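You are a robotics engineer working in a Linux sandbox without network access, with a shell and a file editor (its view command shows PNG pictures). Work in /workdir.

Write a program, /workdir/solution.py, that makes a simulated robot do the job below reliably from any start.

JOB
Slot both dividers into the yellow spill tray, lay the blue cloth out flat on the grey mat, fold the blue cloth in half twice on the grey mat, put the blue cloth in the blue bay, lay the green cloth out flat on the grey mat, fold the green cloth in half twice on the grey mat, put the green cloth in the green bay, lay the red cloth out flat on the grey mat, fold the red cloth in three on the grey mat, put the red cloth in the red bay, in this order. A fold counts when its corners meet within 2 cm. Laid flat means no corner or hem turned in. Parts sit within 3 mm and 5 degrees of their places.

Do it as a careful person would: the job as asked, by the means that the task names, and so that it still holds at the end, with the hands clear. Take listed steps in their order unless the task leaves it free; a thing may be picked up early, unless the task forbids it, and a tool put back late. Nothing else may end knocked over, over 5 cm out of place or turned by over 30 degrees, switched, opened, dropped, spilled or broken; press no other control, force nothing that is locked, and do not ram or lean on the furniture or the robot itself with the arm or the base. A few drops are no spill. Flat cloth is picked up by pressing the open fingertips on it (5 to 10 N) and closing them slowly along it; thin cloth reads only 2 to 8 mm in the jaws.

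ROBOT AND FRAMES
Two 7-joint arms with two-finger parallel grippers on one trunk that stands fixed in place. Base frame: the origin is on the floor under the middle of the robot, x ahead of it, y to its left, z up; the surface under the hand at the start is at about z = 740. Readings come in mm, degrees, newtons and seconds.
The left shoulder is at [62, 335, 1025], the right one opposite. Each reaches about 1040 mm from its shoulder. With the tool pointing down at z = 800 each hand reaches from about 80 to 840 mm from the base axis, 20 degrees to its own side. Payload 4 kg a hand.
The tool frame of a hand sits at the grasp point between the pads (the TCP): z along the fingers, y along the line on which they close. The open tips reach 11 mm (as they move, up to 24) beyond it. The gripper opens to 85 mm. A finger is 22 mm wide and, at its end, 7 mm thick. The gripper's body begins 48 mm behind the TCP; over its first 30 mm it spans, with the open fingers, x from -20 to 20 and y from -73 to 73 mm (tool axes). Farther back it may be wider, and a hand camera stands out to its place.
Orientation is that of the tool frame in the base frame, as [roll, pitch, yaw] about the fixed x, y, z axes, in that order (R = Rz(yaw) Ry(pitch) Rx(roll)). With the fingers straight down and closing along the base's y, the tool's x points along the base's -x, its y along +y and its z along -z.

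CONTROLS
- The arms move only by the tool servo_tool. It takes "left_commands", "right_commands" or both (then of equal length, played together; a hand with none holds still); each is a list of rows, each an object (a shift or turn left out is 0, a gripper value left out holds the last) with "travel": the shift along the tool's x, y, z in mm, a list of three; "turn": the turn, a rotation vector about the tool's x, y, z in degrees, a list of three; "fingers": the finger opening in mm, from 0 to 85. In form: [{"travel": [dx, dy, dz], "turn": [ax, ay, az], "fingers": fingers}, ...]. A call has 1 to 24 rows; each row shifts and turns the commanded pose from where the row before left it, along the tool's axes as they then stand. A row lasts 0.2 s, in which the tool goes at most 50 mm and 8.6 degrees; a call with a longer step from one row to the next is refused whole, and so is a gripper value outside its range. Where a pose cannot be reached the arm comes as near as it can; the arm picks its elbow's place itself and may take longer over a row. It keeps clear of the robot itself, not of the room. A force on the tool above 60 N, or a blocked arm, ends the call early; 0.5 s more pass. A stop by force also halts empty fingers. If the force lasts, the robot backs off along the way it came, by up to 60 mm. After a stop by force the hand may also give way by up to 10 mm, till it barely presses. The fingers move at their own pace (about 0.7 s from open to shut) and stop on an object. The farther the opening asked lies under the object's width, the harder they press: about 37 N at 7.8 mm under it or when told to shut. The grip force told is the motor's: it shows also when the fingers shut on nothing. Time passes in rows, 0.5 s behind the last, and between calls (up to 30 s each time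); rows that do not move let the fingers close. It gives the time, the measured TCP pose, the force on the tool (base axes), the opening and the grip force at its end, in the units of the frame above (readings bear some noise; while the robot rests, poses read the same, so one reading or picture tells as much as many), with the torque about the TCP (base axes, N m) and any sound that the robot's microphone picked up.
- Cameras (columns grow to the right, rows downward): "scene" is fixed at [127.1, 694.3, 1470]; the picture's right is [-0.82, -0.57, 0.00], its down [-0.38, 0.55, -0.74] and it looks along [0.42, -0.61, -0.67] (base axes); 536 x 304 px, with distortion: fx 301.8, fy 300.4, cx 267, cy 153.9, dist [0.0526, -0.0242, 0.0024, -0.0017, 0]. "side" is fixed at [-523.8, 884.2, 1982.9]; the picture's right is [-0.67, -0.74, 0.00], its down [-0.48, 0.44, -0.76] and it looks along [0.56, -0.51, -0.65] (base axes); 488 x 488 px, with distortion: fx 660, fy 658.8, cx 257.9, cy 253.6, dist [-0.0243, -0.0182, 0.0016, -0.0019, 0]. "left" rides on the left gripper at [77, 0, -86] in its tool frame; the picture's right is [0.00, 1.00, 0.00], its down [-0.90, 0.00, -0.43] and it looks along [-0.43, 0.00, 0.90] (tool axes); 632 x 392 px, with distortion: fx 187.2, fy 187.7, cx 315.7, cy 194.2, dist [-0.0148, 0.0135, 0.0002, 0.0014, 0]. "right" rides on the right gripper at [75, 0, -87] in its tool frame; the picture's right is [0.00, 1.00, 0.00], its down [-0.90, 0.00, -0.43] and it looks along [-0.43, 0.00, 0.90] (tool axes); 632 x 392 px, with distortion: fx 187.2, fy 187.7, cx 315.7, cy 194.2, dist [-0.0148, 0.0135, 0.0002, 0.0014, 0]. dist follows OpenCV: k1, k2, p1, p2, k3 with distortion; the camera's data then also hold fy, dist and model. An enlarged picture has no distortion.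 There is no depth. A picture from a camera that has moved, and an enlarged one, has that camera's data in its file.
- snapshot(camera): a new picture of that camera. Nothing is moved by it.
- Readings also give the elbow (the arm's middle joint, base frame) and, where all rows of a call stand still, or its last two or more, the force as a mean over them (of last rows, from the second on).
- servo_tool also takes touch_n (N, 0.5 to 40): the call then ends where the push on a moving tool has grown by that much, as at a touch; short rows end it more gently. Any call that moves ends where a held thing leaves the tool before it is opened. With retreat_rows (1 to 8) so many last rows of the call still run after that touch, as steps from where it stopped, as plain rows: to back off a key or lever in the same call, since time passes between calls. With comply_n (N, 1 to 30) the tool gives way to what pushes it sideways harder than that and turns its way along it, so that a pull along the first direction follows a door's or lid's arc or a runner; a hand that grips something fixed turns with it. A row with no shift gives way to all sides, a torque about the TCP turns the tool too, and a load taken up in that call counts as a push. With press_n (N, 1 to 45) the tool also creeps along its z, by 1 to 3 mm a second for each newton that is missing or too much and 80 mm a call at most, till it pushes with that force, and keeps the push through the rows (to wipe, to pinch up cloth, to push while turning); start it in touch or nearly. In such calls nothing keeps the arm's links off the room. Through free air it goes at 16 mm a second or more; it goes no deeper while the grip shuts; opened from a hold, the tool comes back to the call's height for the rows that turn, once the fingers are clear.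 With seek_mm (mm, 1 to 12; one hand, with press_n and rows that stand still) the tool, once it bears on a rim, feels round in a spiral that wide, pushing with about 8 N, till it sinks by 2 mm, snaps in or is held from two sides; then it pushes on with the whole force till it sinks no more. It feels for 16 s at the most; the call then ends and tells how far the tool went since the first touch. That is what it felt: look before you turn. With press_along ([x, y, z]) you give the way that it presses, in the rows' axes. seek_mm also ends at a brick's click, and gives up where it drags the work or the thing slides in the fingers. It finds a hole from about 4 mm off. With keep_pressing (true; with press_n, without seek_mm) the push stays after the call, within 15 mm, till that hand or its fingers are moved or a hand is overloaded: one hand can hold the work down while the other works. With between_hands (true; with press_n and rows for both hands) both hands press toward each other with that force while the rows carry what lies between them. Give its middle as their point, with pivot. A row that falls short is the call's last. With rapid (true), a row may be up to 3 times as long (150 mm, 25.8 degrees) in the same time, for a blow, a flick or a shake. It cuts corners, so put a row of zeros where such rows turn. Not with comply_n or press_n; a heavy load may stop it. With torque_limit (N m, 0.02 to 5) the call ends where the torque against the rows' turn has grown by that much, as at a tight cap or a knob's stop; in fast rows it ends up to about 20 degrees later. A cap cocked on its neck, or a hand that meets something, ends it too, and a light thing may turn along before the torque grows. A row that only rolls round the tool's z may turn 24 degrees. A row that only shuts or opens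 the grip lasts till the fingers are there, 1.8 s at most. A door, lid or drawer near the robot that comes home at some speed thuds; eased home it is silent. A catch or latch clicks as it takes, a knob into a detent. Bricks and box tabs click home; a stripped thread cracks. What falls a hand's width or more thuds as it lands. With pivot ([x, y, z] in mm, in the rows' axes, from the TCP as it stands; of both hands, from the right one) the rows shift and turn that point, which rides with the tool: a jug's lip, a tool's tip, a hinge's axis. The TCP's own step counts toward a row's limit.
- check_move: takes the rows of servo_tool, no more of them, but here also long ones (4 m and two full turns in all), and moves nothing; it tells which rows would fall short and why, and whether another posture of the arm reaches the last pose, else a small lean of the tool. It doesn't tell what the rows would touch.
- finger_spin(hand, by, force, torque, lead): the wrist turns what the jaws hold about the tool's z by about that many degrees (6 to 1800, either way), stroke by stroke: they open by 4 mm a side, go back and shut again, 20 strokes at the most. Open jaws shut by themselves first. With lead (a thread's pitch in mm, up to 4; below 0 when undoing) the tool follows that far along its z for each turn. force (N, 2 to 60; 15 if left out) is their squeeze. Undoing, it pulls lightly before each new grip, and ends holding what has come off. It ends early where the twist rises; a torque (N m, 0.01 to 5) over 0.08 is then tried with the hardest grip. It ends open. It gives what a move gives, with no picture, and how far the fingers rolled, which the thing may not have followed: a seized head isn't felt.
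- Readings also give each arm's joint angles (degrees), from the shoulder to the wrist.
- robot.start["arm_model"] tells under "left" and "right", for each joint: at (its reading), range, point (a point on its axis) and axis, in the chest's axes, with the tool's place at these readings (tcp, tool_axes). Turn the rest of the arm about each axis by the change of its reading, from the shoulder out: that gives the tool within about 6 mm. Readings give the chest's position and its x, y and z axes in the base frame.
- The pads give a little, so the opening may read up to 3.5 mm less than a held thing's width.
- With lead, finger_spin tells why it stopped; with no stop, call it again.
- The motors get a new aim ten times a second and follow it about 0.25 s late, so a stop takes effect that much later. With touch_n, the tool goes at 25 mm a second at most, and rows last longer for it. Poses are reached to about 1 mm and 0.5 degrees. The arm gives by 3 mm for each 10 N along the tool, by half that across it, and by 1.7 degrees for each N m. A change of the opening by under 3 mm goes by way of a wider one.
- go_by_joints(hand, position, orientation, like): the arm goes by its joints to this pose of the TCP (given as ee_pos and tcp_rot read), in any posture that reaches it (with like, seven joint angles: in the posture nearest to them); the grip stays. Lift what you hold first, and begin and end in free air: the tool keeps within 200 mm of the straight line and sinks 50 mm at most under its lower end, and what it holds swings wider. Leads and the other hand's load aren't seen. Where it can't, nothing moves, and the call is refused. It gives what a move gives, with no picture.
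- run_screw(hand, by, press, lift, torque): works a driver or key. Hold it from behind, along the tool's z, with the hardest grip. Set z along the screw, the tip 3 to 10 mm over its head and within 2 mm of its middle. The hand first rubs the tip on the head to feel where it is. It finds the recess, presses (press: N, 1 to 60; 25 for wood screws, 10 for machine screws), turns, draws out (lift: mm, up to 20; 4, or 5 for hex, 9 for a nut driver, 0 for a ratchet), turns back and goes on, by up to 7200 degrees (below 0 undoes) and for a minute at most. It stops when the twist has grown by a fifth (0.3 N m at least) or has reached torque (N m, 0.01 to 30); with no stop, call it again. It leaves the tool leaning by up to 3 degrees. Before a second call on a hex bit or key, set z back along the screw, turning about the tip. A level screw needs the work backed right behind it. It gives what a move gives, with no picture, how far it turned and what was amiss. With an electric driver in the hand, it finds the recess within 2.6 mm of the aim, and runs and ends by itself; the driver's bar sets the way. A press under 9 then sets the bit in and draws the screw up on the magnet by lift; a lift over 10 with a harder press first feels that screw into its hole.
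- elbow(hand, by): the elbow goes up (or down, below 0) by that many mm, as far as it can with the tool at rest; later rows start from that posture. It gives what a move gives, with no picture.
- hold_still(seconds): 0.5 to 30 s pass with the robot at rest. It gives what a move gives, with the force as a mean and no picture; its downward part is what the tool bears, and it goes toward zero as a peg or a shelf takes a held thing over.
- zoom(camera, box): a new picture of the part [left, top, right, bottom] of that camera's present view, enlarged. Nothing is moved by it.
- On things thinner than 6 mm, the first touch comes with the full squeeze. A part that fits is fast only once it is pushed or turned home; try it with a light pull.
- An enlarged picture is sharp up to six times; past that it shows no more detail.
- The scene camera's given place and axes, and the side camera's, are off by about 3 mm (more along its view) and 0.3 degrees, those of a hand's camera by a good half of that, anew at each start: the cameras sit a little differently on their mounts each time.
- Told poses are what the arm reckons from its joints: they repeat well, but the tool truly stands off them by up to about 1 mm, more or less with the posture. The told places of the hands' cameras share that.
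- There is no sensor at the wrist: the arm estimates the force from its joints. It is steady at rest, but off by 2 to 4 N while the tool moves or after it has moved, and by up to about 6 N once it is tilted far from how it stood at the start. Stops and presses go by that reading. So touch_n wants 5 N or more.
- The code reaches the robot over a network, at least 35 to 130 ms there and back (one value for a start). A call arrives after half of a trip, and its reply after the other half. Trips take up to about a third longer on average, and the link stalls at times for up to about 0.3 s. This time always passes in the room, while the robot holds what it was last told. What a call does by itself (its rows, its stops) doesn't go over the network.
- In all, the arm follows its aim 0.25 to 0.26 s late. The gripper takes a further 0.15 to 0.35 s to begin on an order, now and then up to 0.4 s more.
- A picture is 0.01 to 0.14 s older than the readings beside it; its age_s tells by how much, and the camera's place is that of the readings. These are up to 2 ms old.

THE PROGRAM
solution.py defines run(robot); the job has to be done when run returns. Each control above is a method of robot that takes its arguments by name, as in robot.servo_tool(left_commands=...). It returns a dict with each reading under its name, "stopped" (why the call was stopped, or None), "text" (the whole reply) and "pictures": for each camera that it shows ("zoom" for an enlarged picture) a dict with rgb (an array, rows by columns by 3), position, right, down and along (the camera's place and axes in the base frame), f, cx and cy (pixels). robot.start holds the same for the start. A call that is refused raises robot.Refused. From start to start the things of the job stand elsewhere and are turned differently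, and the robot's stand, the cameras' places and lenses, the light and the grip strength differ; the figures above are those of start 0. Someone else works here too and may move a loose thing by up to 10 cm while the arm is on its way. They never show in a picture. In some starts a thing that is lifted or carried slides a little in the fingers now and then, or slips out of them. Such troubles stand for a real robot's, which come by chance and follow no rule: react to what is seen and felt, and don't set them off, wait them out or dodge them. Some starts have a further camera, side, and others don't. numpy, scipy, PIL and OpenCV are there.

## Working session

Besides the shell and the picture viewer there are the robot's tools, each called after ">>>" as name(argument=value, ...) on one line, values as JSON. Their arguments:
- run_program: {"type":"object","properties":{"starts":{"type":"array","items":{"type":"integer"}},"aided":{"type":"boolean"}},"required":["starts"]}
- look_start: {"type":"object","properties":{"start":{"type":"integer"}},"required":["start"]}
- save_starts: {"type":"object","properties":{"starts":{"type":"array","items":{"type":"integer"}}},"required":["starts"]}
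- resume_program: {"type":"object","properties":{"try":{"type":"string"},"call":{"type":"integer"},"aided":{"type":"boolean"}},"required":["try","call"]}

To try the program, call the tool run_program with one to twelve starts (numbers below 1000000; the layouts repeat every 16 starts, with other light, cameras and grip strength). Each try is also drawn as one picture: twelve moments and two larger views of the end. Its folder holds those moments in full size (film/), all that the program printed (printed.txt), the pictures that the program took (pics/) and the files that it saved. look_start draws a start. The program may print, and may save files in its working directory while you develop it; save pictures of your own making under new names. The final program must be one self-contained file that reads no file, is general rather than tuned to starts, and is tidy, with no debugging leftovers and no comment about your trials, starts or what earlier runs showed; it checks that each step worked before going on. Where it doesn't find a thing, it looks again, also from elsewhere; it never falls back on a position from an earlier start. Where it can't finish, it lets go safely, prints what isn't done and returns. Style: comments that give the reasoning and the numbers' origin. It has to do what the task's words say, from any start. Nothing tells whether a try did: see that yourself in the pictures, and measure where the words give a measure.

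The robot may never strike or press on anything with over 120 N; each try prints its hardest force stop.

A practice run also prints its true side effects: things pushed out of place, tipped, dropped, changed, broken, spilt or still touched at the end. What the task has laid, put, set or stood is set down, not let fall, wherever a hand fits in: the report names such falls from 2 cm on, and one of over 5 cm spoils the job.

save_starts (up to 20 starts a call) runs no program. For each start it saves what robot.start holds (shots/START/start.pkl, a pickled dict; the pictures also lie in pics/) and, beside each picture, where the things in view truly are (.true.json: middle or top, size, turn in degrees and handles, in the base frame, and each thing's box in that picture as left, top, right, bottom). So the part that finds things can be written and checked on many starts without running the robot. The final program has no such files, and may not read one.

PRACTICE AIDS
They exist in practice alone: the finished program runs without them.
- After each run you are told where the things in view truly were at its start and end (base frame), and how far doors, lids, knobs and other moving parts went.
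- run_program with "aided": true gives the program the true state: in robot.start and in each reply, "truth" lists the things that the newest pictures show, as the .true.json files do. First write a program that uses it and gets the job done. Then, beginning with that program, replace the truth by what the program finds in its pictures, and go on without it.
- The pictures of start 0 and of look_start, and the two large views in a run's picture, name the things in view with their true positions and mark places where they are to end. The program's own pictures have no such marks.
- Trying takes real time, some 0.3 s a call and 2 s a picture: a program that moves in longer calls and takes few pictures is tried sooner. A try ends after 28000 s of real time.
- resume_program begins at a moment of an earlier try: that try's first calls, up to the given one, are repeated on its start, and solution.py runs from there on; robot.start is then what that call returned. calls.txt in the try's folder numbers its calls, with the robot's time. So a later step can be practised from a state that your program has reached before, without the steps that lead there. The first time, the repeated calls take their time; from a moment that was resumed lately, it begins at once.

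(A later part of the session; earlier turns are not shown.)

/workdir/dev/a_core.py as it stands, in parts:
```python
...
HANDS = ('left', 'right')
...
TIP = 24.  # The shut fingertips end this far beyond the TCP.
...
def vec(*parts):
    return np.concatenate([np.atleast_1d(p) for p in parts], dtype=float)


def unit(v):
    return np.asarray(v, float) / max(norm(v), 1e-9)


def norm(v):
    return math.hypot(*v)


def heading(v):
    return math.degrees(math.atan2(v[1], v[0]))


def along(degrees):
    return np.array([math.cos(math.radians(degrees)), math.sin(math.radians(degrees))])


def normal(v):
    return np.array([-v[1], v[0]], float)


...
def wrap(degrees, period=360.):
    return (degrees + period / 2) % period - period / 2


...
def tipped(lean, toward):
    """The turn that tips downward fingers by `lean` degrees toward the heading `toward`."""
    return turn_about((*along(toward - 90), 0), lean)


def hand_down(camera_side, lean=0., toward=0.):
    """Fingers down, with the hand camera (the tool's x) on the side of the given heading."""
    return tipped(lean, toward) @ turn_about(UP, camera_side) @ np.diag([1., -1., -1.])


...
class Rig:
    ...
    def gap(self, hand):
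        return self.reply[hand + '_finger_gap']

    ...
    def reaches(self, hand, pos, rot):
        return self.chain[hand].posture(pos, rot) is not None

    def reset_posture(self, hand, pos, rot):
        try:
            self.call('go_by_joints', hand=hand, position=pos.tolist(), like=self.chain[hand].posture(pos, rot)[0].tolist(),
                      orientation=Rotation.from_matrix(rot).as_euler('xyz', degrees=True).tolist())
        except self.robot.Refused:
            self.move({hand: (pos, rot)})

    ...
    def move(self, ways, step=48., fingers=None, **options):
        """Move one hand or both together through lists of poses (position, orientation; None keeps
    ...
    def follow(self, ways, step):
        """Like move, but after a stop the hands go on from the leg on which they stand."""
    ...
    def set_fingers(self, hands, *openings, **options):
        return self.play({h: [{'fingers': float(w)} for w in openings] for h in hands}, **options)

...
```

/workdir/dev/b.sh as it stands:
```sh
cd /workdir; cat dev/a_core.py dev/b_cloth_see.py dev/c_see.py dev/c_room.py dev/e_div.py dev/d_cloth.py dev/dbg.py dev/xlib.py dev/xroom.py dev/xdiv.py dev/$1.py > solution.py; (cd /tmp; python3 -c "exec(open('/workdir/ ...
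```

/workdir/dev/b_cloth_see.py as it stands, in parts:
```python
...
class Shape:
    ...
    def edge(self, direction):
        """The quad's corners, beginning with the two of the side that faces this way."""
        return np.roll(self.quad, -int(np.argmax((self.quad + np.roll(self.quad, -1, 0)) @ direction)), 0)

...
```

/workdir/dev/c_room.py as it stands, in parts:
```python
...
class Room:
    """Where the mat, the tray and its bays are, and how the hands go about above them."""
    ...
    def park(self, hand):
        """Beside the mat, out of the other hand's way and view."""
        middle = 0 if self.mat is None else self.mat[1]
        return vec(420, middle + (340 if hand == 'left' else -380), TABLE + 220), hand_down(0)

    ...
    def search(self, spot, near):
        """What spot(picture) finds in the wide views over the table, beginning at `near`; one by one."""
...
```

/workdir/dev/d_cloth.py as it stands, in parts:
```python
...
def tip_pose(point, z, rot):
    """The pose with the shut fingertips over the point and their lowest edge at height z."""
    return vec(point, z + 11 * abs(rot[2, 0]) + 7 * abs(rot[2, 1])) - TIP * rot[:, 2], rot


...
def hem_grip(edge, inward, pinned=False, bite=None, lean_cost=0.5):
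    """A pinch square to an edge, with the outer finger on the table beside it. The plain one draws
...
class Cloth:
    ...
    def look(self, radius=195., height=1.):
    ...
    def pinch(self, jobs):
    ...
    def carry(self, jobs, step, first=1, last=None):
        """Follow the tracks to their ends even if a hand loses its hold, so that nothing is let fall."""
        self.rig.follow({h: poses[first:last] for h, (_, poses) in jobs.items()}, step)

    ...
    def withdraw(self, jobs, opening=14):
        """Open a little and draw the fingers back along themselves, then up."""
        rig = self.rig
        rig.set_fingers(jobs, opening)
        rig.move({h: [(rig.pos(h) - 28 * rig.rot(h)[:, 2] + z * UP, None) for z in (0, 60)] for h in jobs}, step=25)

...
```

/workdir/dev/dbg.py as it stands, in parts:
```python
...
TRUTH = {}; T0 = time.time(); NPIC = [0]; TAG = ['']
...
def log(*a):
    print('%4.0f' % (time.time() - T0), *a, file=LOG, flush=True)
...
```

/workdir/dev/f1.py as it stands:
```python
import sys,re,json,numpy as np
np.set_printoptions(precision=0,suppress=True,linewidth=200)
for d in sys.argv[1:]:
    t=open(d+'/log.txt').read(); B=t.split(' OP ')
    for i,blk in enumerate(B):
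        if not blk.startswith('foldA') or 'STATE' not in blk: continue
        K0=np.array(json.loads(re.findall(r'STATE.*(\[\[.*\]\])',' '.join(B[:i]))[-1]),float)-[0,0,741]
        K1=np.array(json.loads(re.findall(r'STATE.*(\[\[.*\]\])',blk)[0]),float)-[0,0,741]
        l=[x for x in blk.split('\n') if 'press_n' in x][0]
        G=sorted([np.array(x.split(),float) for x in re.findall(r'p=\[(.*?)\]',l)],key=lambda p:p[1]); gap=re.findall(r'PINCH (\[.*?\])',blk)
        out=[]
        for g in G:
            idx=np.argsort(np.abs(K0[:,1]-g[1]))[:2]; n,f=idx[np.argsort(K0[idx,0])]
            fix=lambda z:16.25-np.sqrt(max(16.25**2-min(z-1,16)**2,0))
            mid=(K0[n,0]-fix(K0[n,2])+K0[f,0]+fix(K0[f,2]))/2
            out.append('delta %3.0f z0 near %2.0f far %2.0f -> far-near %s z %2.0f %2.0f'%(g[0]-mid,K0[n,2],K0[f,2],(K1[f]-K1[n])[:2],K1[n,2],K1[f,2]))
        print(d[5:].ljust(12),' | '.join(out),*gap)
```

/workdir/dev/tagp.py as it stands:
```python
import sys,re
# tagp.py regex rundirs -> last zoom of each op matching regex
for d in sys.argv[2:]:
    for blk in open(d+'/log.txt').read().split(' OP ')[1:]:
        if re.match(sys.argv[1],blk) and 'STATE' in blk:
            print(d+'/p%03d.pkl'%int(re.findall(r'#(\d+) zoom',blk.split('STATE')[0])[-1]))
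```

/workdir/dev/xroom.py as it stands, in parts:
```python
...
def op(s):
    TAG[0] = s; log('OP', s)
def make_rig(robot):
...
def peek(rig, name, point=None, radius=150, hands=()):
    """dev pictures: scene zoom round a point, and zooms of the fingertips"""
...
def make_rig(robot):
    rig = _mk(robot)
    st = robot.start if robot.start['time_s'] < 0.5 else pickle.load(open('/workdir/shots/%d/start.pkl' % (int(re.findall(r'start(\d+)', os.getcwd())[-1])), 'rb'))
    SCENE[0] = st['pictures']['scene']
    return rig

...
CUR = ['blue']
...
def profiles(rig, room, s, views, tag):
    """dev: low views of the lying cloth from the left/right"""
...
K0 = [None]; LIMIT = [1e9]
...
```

View /tmp/m.png

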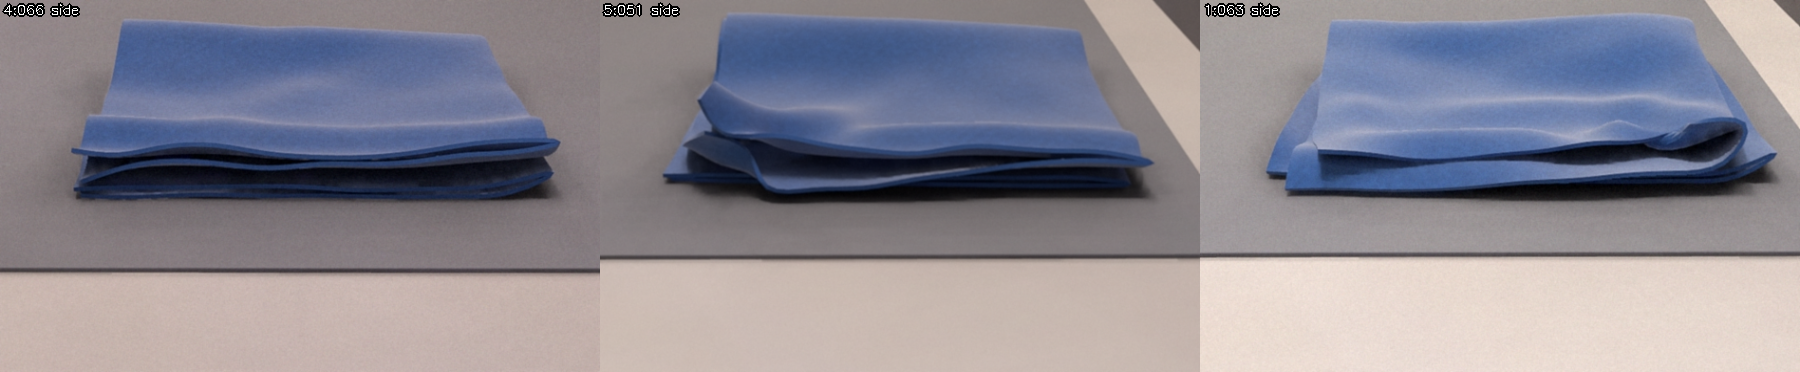

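```bash
cd /workdir; cat >> dev/f1.py <<'E'
        L=blk.split('\n'); j=[k for k,x in enumerate(L) if 'press_n' in x]
        Ks=[np.array(json.loads(re.search(r' K (\[.*)',L[k+1]).group(1)),float) for k in j]
        gp=[g for _,g in sorted(zip([float(x.split()[1]) for x in re.findall(r'p=\[(.*?)\]',L[j[-1]])],re.findall(r'gap=(\S+)',L[j[-1]])))]
        o=[]
        for g,q in zip(G,gp):
            idx=np.argsort(np.abs(K0[:,1]-g[1]))[:2]; n,f=idx[np.argsort(K0[idx,0])]
            o.append('gap %s draw near %s far %s'%(q,(Ks[-1]-Ks[0])[n,:2],(Ks[-1]-Ks[0])[f,:2]))
        print('            ',' | '.join(o),len(j))
E
python3 dev/f1.py runs/042_start{10,12,7,0} runs/043_start{1,10,11,2,5} runs/041_start{6,10}; python3 dev/show.py 5 380 $(python3 dev/tagp.py foldA runs/042_start{10,12,7} runs/043_start{1,10,11,2,5} runs/041_start{6,10})
```

```text
042_start10  delta  -1 z0 near 13 far 13 -> far-near [ -5. -11.] z  1 15 | delta   0 z0 near 12 far 14 -> far-near [ 18. -12.] z  1 15 [2.1, 3.9]
             gap 2.1 draw near [14.  3.] far [-15.  -2.] | gap 3.9 draw near [20.  0.] far [-11.   0.] 2
042_start12  delta   4 z0 near  6 far  1 -> far-near [ 2. 11.] z  5  3 | delta   6 z0 near 14 far  1 -> far-near [-20.  10.] z  1  1 [2.0, 3.5]
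             gap 2.0 draw near [16.  2.] far [-15.   0.] | gap 3.5 draw near [19.  3.] far [-15.   3.] 2
042_start7   delta  -2 z0 near 14 far 15 -> far-near [-28. -17.] z  1 15 | delta   1 z0 near 12 far  1 -> far-near [ 10. -23.] z  4  1 [1.9, 1.9]
             gap 1.9 draw near [16.  7.] far [-26.  -9.] | gap 1.9 draw near [33.  9.] far [-15.  -8.] 2
042_start0   delta   4 z0 near 11 far  7 -> far-near [1. 4.] z  2 12 | delta   3 z0 near 14 far  1 -> far-near [2. 2.] z  1  4 [2.9, 2.9]
             gap 2.9 draw near [16. -1.] far [-14.  -3.] | gap 2.9 draw near [16.  1.] far [-12.   1.] 2
043_start1   delta -10 z0 near  1 far 12 -> far-near [12.  6.] z 19 22 | delta   6 z0 near  9 far  1 -> far-near [-27.  12.] z  8  3 [1.9, 2.6]
             gap 1.9 draw near [ 1. -1.] far [-11.   1.] | gap 2.6 draw near [6. 4.] far [-21.   1.] 2
043_start10  delta  -2 z0 near 13 far 12 -> far-near [-4. -7.] z  1 20 | delta  -1 z0 near  1 far 11 -> far-near [17.  0.] z  1  9 [3.6, 4.4]
             gap 3.6 draw near [14.  3.] far [-14.  -2.] | gap 4.4 draw near [21.  1.] far [-11.   2.] 2
043_start11  delta   3 z0 near 11 far 12 -> far-near [ 3. 14.] z  1 15 | delta   0 z0 near  1 far  3 -> far-near [20. 11.] z 12 17 [2.0, 2.3]
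             gap 2.0 draw near [13.  2.] far [-13.   1.] | gap 2.3 draw near [12.  2.] far [-14.   2.] 2
043_start2   delta  -2 z0 near 11 far 15 -> far-near [ 1. 16.] z  1 16 | delta   5 z0 near  8 far  3 -> far-near [-27.  14.] z  2  8 [2.4, 2.0]
             gap 2.4 draw near [14. -3.] far [-15.   0.] | gap 2.0 draw near [12.  2.] far [-20.   2.] 2
043_start5   delta   2 z0 near 11 far  1 -> far-near [1. 3.] z  1  4 | delta   2 z0 near 12 far  1 -> far-near [2. 4.] z  1  3 [4.1, 6.0]
             gap 4.1 draw near [13. -2.] far [-14.  -1.] | gap 6.0 draw near [15.  3.] far [-15.   1.] 2
041_start6   delta  -3 z0 near  1 far 15 -> far-near [-9. -8.] z  3 16 | delta  -4 z0 near  1 far 11 -> far-near [38. -2.] z  8 12 [1.9, 2.4]
             gap 1.9 draw near [15.  2.] far [-15.  -4.] | gap 2.4 draw near [23.  2.] far [-4. -1.] 2
041_start10  delta  -6 z0 near  1 far  9 -> far-near [6. 0.] z 11 14 | delta   2 z0 near  1 far  1 -> far-near [ -7. -16.] z  3  3 [2.1, 2.9]
             gap 2.1 draw near [ 9. -3.] far [-13.  -1.] | gap 2.9 draw near [15.  2.] far [-10.  -1.] 2
```

View /tmp/m.png

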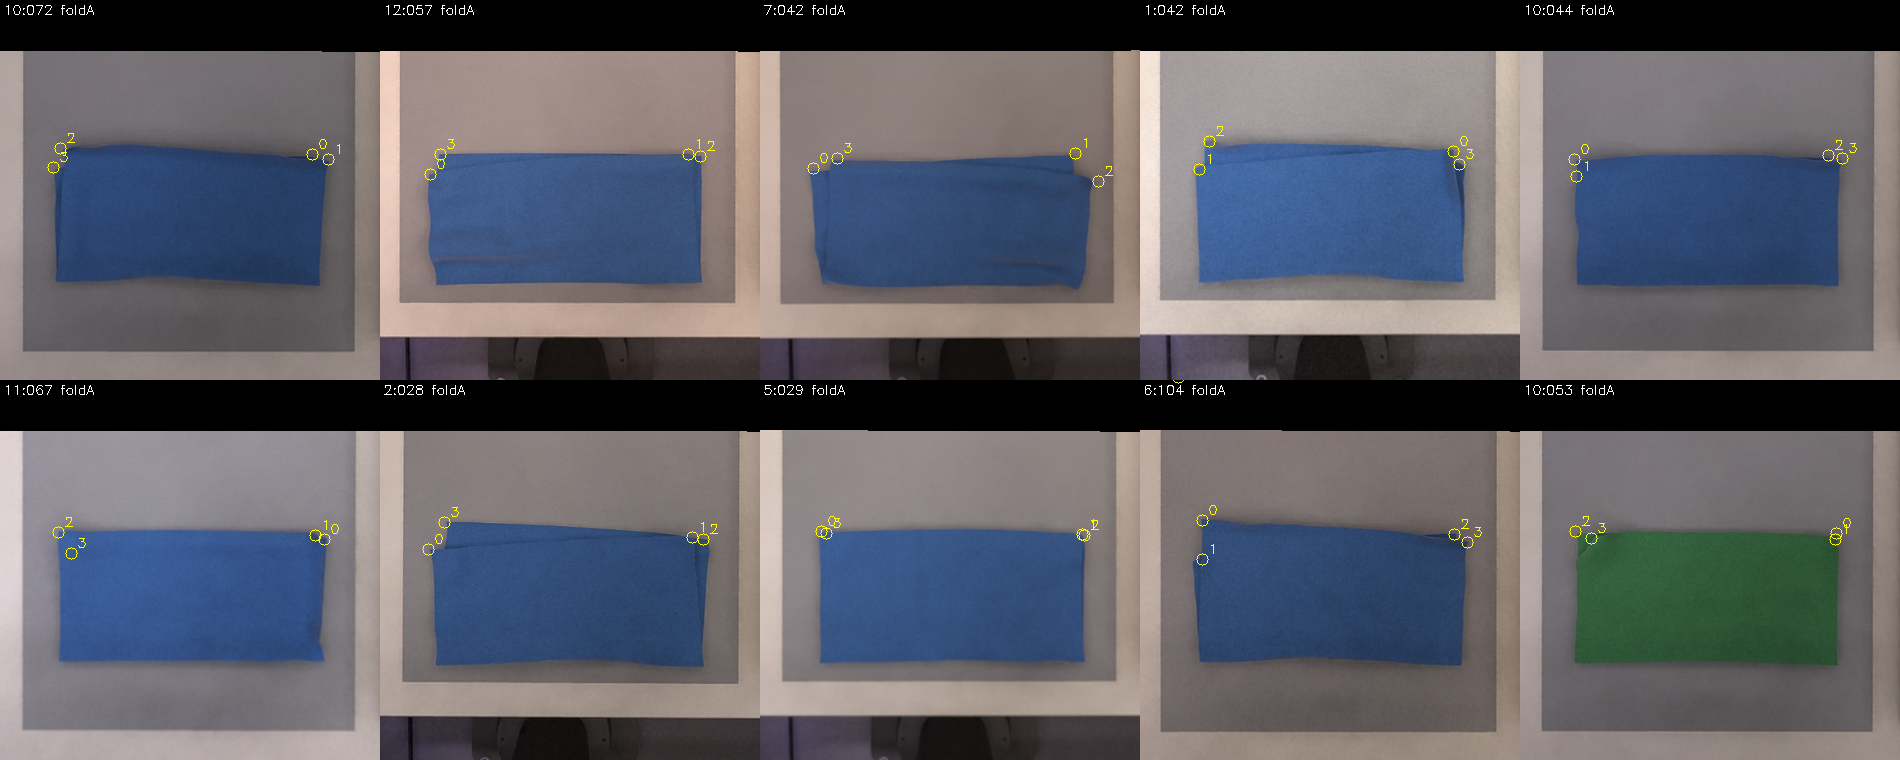

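```bash
cd /workdir
grep -n "zoom\|OP" runs/043_start5/log.txt | head -12; grep -n "zoom\|OP" runs/043_start9/log.txt | head -8
cat > dev/x25.py <<'E'
Q = dict(at=35., bite=22., up=58., fwd=14., aslant=45., bslant=40., w=66., d=15., u0=52., u1=68., se=17., end=48.)
def extension(w): return TIP - 57 + math.sqrt(57 ** 2 - max(w / 2 - 6, 0) ** 2)
def scoop(self, shape, dbg=True):
    rig, room = self.rig, self.room
    a, b, c, d = shape.edge(-Y)
    e, to_e = unit(b - a), unit(c - d); n = normal(e); ahead = normal(to_e)
    grip = hem_grip(a + Q['at'] * n, e, True, Q['bite']); grip.lean = -16
    track = [(grip.point + Q['fwd'] * e + 5 * n, Q['up'], 0, Q['aslant'], heading(e)), (grip.point - 3 * e, 10, 0, Q['aslant'], heading(e))]
    plan = self.plan([(0, {'left': (grip, track)}, None)]); jobs = plan[0]
    if not self.pinch(jobs): return False
    self.carry(jobs, 25, 1, 2)
    rot = tipped(Q['bslant'], heading(n)) @ hand_down(heading(e))
    lower = rot[:, 1] * -np.sign(rot[2, 1])
    def fork(u, depth, w, z=0.):
        tip = vec(a + u * e + depth * n, self.z + 1 + z + 7 * abs(rot[2, 1]))
        return tip - lower * w / 2 - extension(w) * rot[:, 2], rot
    w = Q['w']
    log('reach', rig.reaches('right', *fork(Q['u0'], Q['d'], w)))
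    rig.move({'right': [fork(Q['u0'], -90, w, 110), fork(Q['u0'], -50, w, 20)]}, fingers=w)
    if dbg: peek(rig, 'up', vec(a + 50 * e, 760), 90, hands=['right'])
    rig.move({'right': [fork(Q['u0'], -10, w), fork(Q['u0'], Q['d'], w)]}, step=20)
    if dbg: peek(rig, 'in', hands=['right'])
    rig.move({'right': fork(Q['u1'], Q['d'], w), 'left': jobs['left'][1][2]}, step=12)
    if dbg: peek(rig, 'down', vec(a + 50 * e, 760), 90, hands=['right'])
    rig.move({'right': fork(Q['u1'], Q['d'], 26, 1)}, step=4, fingers=26)
    rig.move({'right': fork(Q['u1'], Q['d'], 0, 3)}, step=3, fingers=0); rig.set_fingers(['right'], 0)
    log('SCOOP', rig.gap('right'))
    if dbg: peek(rig, 'shut', hands=['right'])
    self.withdraw(jobs); rig.move({'left': room.park('left')})
    hem, target = a + Q['u1'] * e, d + Q['u1'] * to_e
    reach, swing = norm(target - hem), wrap(heading(to_e) - heading(e)); free = reach / 2 - Q['se']
    poses = []
    for angle, share, slant in ((20, .98, 1), (55, .95, .7), (90, .93, 0), (125, .95, -.7), (155, .98, -1), (174, 1, -1)):
        x, z = share * free * along(180 - angle); s = 0.5 + x / reach
        for less in range(0, 50, 4):
            deg = slant * Q['bslant'] if slant > 0 else min(slant * Q['end'] + less, 0)
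            pose = tip_pose(hem + s * (target - hem), self.z + z, tipped(deg, heading(ahead)) @ hand_down(heading(e) + s * swing))
            if rig.reaches('right', *pose): break
        poses.append(pose)
    log('END SLANT', deg)
    rig.follow({'right': poses[:3]}, 25)
    if dbg: peek(rig, 'mid', vec((a + c) / 2, 790), 110)
    rig.follow({'right': poses[3:]}, 25)
    if dbg: peek(rig, 'end', hands=['right'])
    self.withdraw(['right'])
    self.place = (c + d) / 2 - reach / 4 * ahead
    return True
def quick_room(rig, reset=True):
    room = Room(rig); room.mat = vec(TRUTH['grey mat']['top'][:2]); room.tray = vec(room.mat + (30, -350), 0)
    room.labels = {'blue': vec(-85, 67), 'green': vec(85, 67), 'red': vec(0, -83)}
    for h in HANDS * reset: rig.reset_posture(h, *room.park(h))
    return room
def run(robot):
    rig = make_rig(robot); room = quick_room(rig, False)
    c = 'blue'
    op('begin ' + c); C = Cloth(rig, room, c); CUR[0] = c; C.place = vec(TRUTH[c + ' cloth']['centre'][:2])
    C.place = vec(np.clip(470, room.mat[0] - 5, room.mat[0] + 60) - 65, room.mat[1])
    s = C.look(170, 2); op('foldC'); scoop(C, s); s = C.look(170, 5); profiles(rig, room, s, [('left', -90)], 'side')
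E
bash dev/b.sh x25
```

```text
4:  13 OP begin blue
7:  15 #4 zoom left begin blue
10:  16 OP lay232
50: 128 #20 zoom left lay232
53: 128 OP foldA
75: 206 #29 zoom left foldA
78: 206 OP foldC
95: 260 #36 zoom left ph1
101: 272 #39 zoom left ph6
121: 357 #48 zoom left foldC
128: 364 #51 zoom left side
131: 366 OP stow
4:  15 OP begin blue
7:  18 #4 zoom left begin blue
10:  19 OP lay232
49:  98 #19 zoom left lay232
52:  99 OP foldA
74: 180 #28 zoom left foldA
77: 181 OP foldC
94: 238 #35 zoom left ph1
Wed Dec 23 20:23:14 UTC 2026
```

```bash
cd /workdir; ls runs | tail -5; wc -l dev/*.py; cat dev/x25.py
```

```text
043_start5
043_start6
043_start7
043_start8
043_start9
   308 dev/a_core.py
   169 dev/b_cloth_see.py
   125 dev/base.py
   129 dev/c_room.py
   160 dev/c_see.py
   512 dev/d_cloth.py
    14 dev/data.py
    29 dev/dbg.py
   146 dev/e_div.py
    25 dev/f1.py
    32 dev/fake.py
    11 dev/heaps.py
    14 dev/k.py
    37 dev/kin.py
    28 dev/looks.py
    14 dev/mont.py
    21 dev/offers.py
   304 dev/old2_d_cloth.py
   370 dev/old3_d_cloth.py
   415 dev/old4_d_cloth.py
   415 dev/old5_d_cloth.py
   454 dev/old6_d_cloth.py
   513 dev/old7_d_cloth.py
   528 dev/old8_d_cloth.py
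   315 dev/old_a_core.py
   247 dev/old_d_cloth.py
    24 dev/old_halve.py
    23 dev/ops.py
     8 dev/pairs.py
     6 dev/pick.py
    40 dev/plans.py
    13 dev/rel.py
     9 dev/seq.py
    29 dev/show.py
     4 dev/tagged.py
     6 dev/tagp.py
    19 dev/trace.py
    15 dev/vis.py
    40 dev/x1.py
    12 dev/x10.py
    16 dev/x11.py
    14 dev/x12.py
     9 dev/x13.py
    52 dev/x14.py
     7 dev/x15.py
    13 dev/x16.py
    11 dev/x17.py
     8 dev/x18.py
    36 dev/x19.py
    38 dev/x2.py
    15 dev/x20.py
     9 dev/x21.py
    36 dev/x22.py
    14 dev/x23.py
    17 dev/x24.py
    58 dev/x25.py
    34 dev/x3.py
    35 dev/x4.py
    60 dev/x5.py
    14 dev/x6.py
    13 dev/x7.py
    22 dev/x8.py
    26 dev/x9.py
    20 dev/xdiv.py
    25 dev/xlib.py
   121 dev/xroom.py
    18 dev/xtrial.py
  6324 total
Q = dict(at=35., bite=22., up=58., fwd=14., aslant=45., bslant=40., w=66., d=15., u0=52., u1=68., se=17., end=48.)
def extension(w): return TIP - 57 + math.sqrt(57 ** 2 - max(w / 2 - 6, 0) ** 2)
def scoop(self, shape, dbg=True):
    rig, room = self.rig, self.room
    a, b, c, d = shape.edge(-Y)
    e, to_e = unit(b - a), unit(c - d); n = normal(e); ahead = normal(to_e)
    grip = hem_grip(a + Q['at'] * n, e, True, Q['bite']); grip.lean = -16
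    track = [(grip.point + Q['fwd'] * e + 5 * n, Q['up'], 0, Q['aslant'], heading(e)), (grip.point - 3 * e, 10, 0, Q['aslant'], heading(e))]
    plan = self.plan([(0, {'left': (grip, track)}, None)]); jobs = plan[0]
    if not self.pinch(jobs): return False
    self.carry(jobs, 25, 1, 2)
    rot = tipped(Q['bslant'], heading(n)) @ hand_down(heading(e))
    lower = rot[:, 1] * -np.sign(rot[2, 1])
    def fork(u, depth, w, z=0.):
        tip = vec(a + u * e + depth * n, self.z + 1 + z + 7 * abs(rot[2, 1]))
        return tip - lower * w / 2 - extension(w) * rot[:, 2], rot
    w = Q['w']
    log('reach', rig.reaches('right', *fork(Q['u0'], Q['d'], w)))
    rig.move({'right': [fork(Q['u0'], -90, w, 110), fork(Q['u0'], -50, w, 20)]}, fingers=w)
    if dbg: peek(rig, 'up', vec(a + 50 * e, 760), 90, hands=['right'])
    rig.move({'right': [fork(Q['u0'], -10, w), fork(Q['u0'], Q['d'], w)]}, step=20)
    if dbg: peek(rig, 'in', hands=['right'])
    rig.move({'right': fork(Q['u1'], Q['d'], w), 'left': jobs['left'][1][2]}, step=12)
    if dbg: peek(rig, 'down', vec(a + 50 * e, 760), 90, hands=['right'])
    rig.move({'right': fork(Q['u1'], Q['d'], 26, 1)}, step=4, fingers=26)
    rig.move({'right': fork(Q['u1'], Q['d'], 0, 3)}, step=3, fingers=0); rig.set_fingers(['right'], 0)
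    log('SCOOP', rig.gap('right'))
    if dbg: peek(rig, 'shut', hands=['right'])
    self.withdraw(jobs); rig.move({'left': room.park('left')})
    hem, target = a + Q['u1'] * e, d + Q['u1'] * to_e
    reach, swing = norm(target - hem), wrap(heading(to_e) - heading(e)); free = reach / 2 - Q['se']
    poses = []
    for angle, share, slant in ((20, .98, 1), (55, .95, .7), (90, .93, 0), (125, .95, -.7), (155, .98, -1), (174, 1, -1)):
        x, z = share * free * along(180 - angle); s = 0.5 + x / reach
        for less in range(0, 50, 4):
            deg = slant * Q['bslant'] if slant > 0 else min(slant * Q['end'] + less, 0)
            pose = tip_pose(hem + s * (target - hem), self.z + z, tipped(deg, heading(ahead)) @ hand_down(heading(e) + s * swing))
            if rig.reaches('right', *pose): break
        poses.append(pose)
    log('END SLANT', deg)
    rig.follow({'right': poses[:3]}, 25)
    if dbg: peek(rig, 'mid', vec((a + c) / 2, 790), 110)
    rig.follow({'right': poses[3:]}, 25)
    if dbg: peek(rig, 'end', hands=['right'])
    self.withdraw(['right'])
    self.place = (c + d) / 2 - reach / 4 * ahead
    return True
def quick_room(rig, reset=True):
    room = Room(rig); room.mat = vec(TRUTH['grey mat']['top'][:2]); room.tray = vec(room.mat + (30, -350), 0)
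    room.labels = {'blue': vec(-85, 67), 'green': vec(85, 67), 'red': vec(0, -83)}
    for h in HANDS * reset: rig.reset_posture(h, *room.park(h))
    return room
def run(robot):
    rig = make_rig(robot); room = quick_room(rig, False)
    c = 'blue'
    op('begin ' + c); C = Cloth(rig, room, c); CUR[0] = c; C.place = vec(TRUTH[c + ' cloth']['centre'][:2])
    C.place = vec(np.clip(470, room.mat[0] - 5, room.mat[0] + 60) - 65, room.mat[1])
    s = C.look(170, 2); op('foldC'); scoop(C, s); s = C.look(170, 5); profiles(rig, room, s, [('left', -90)], 'side')
```

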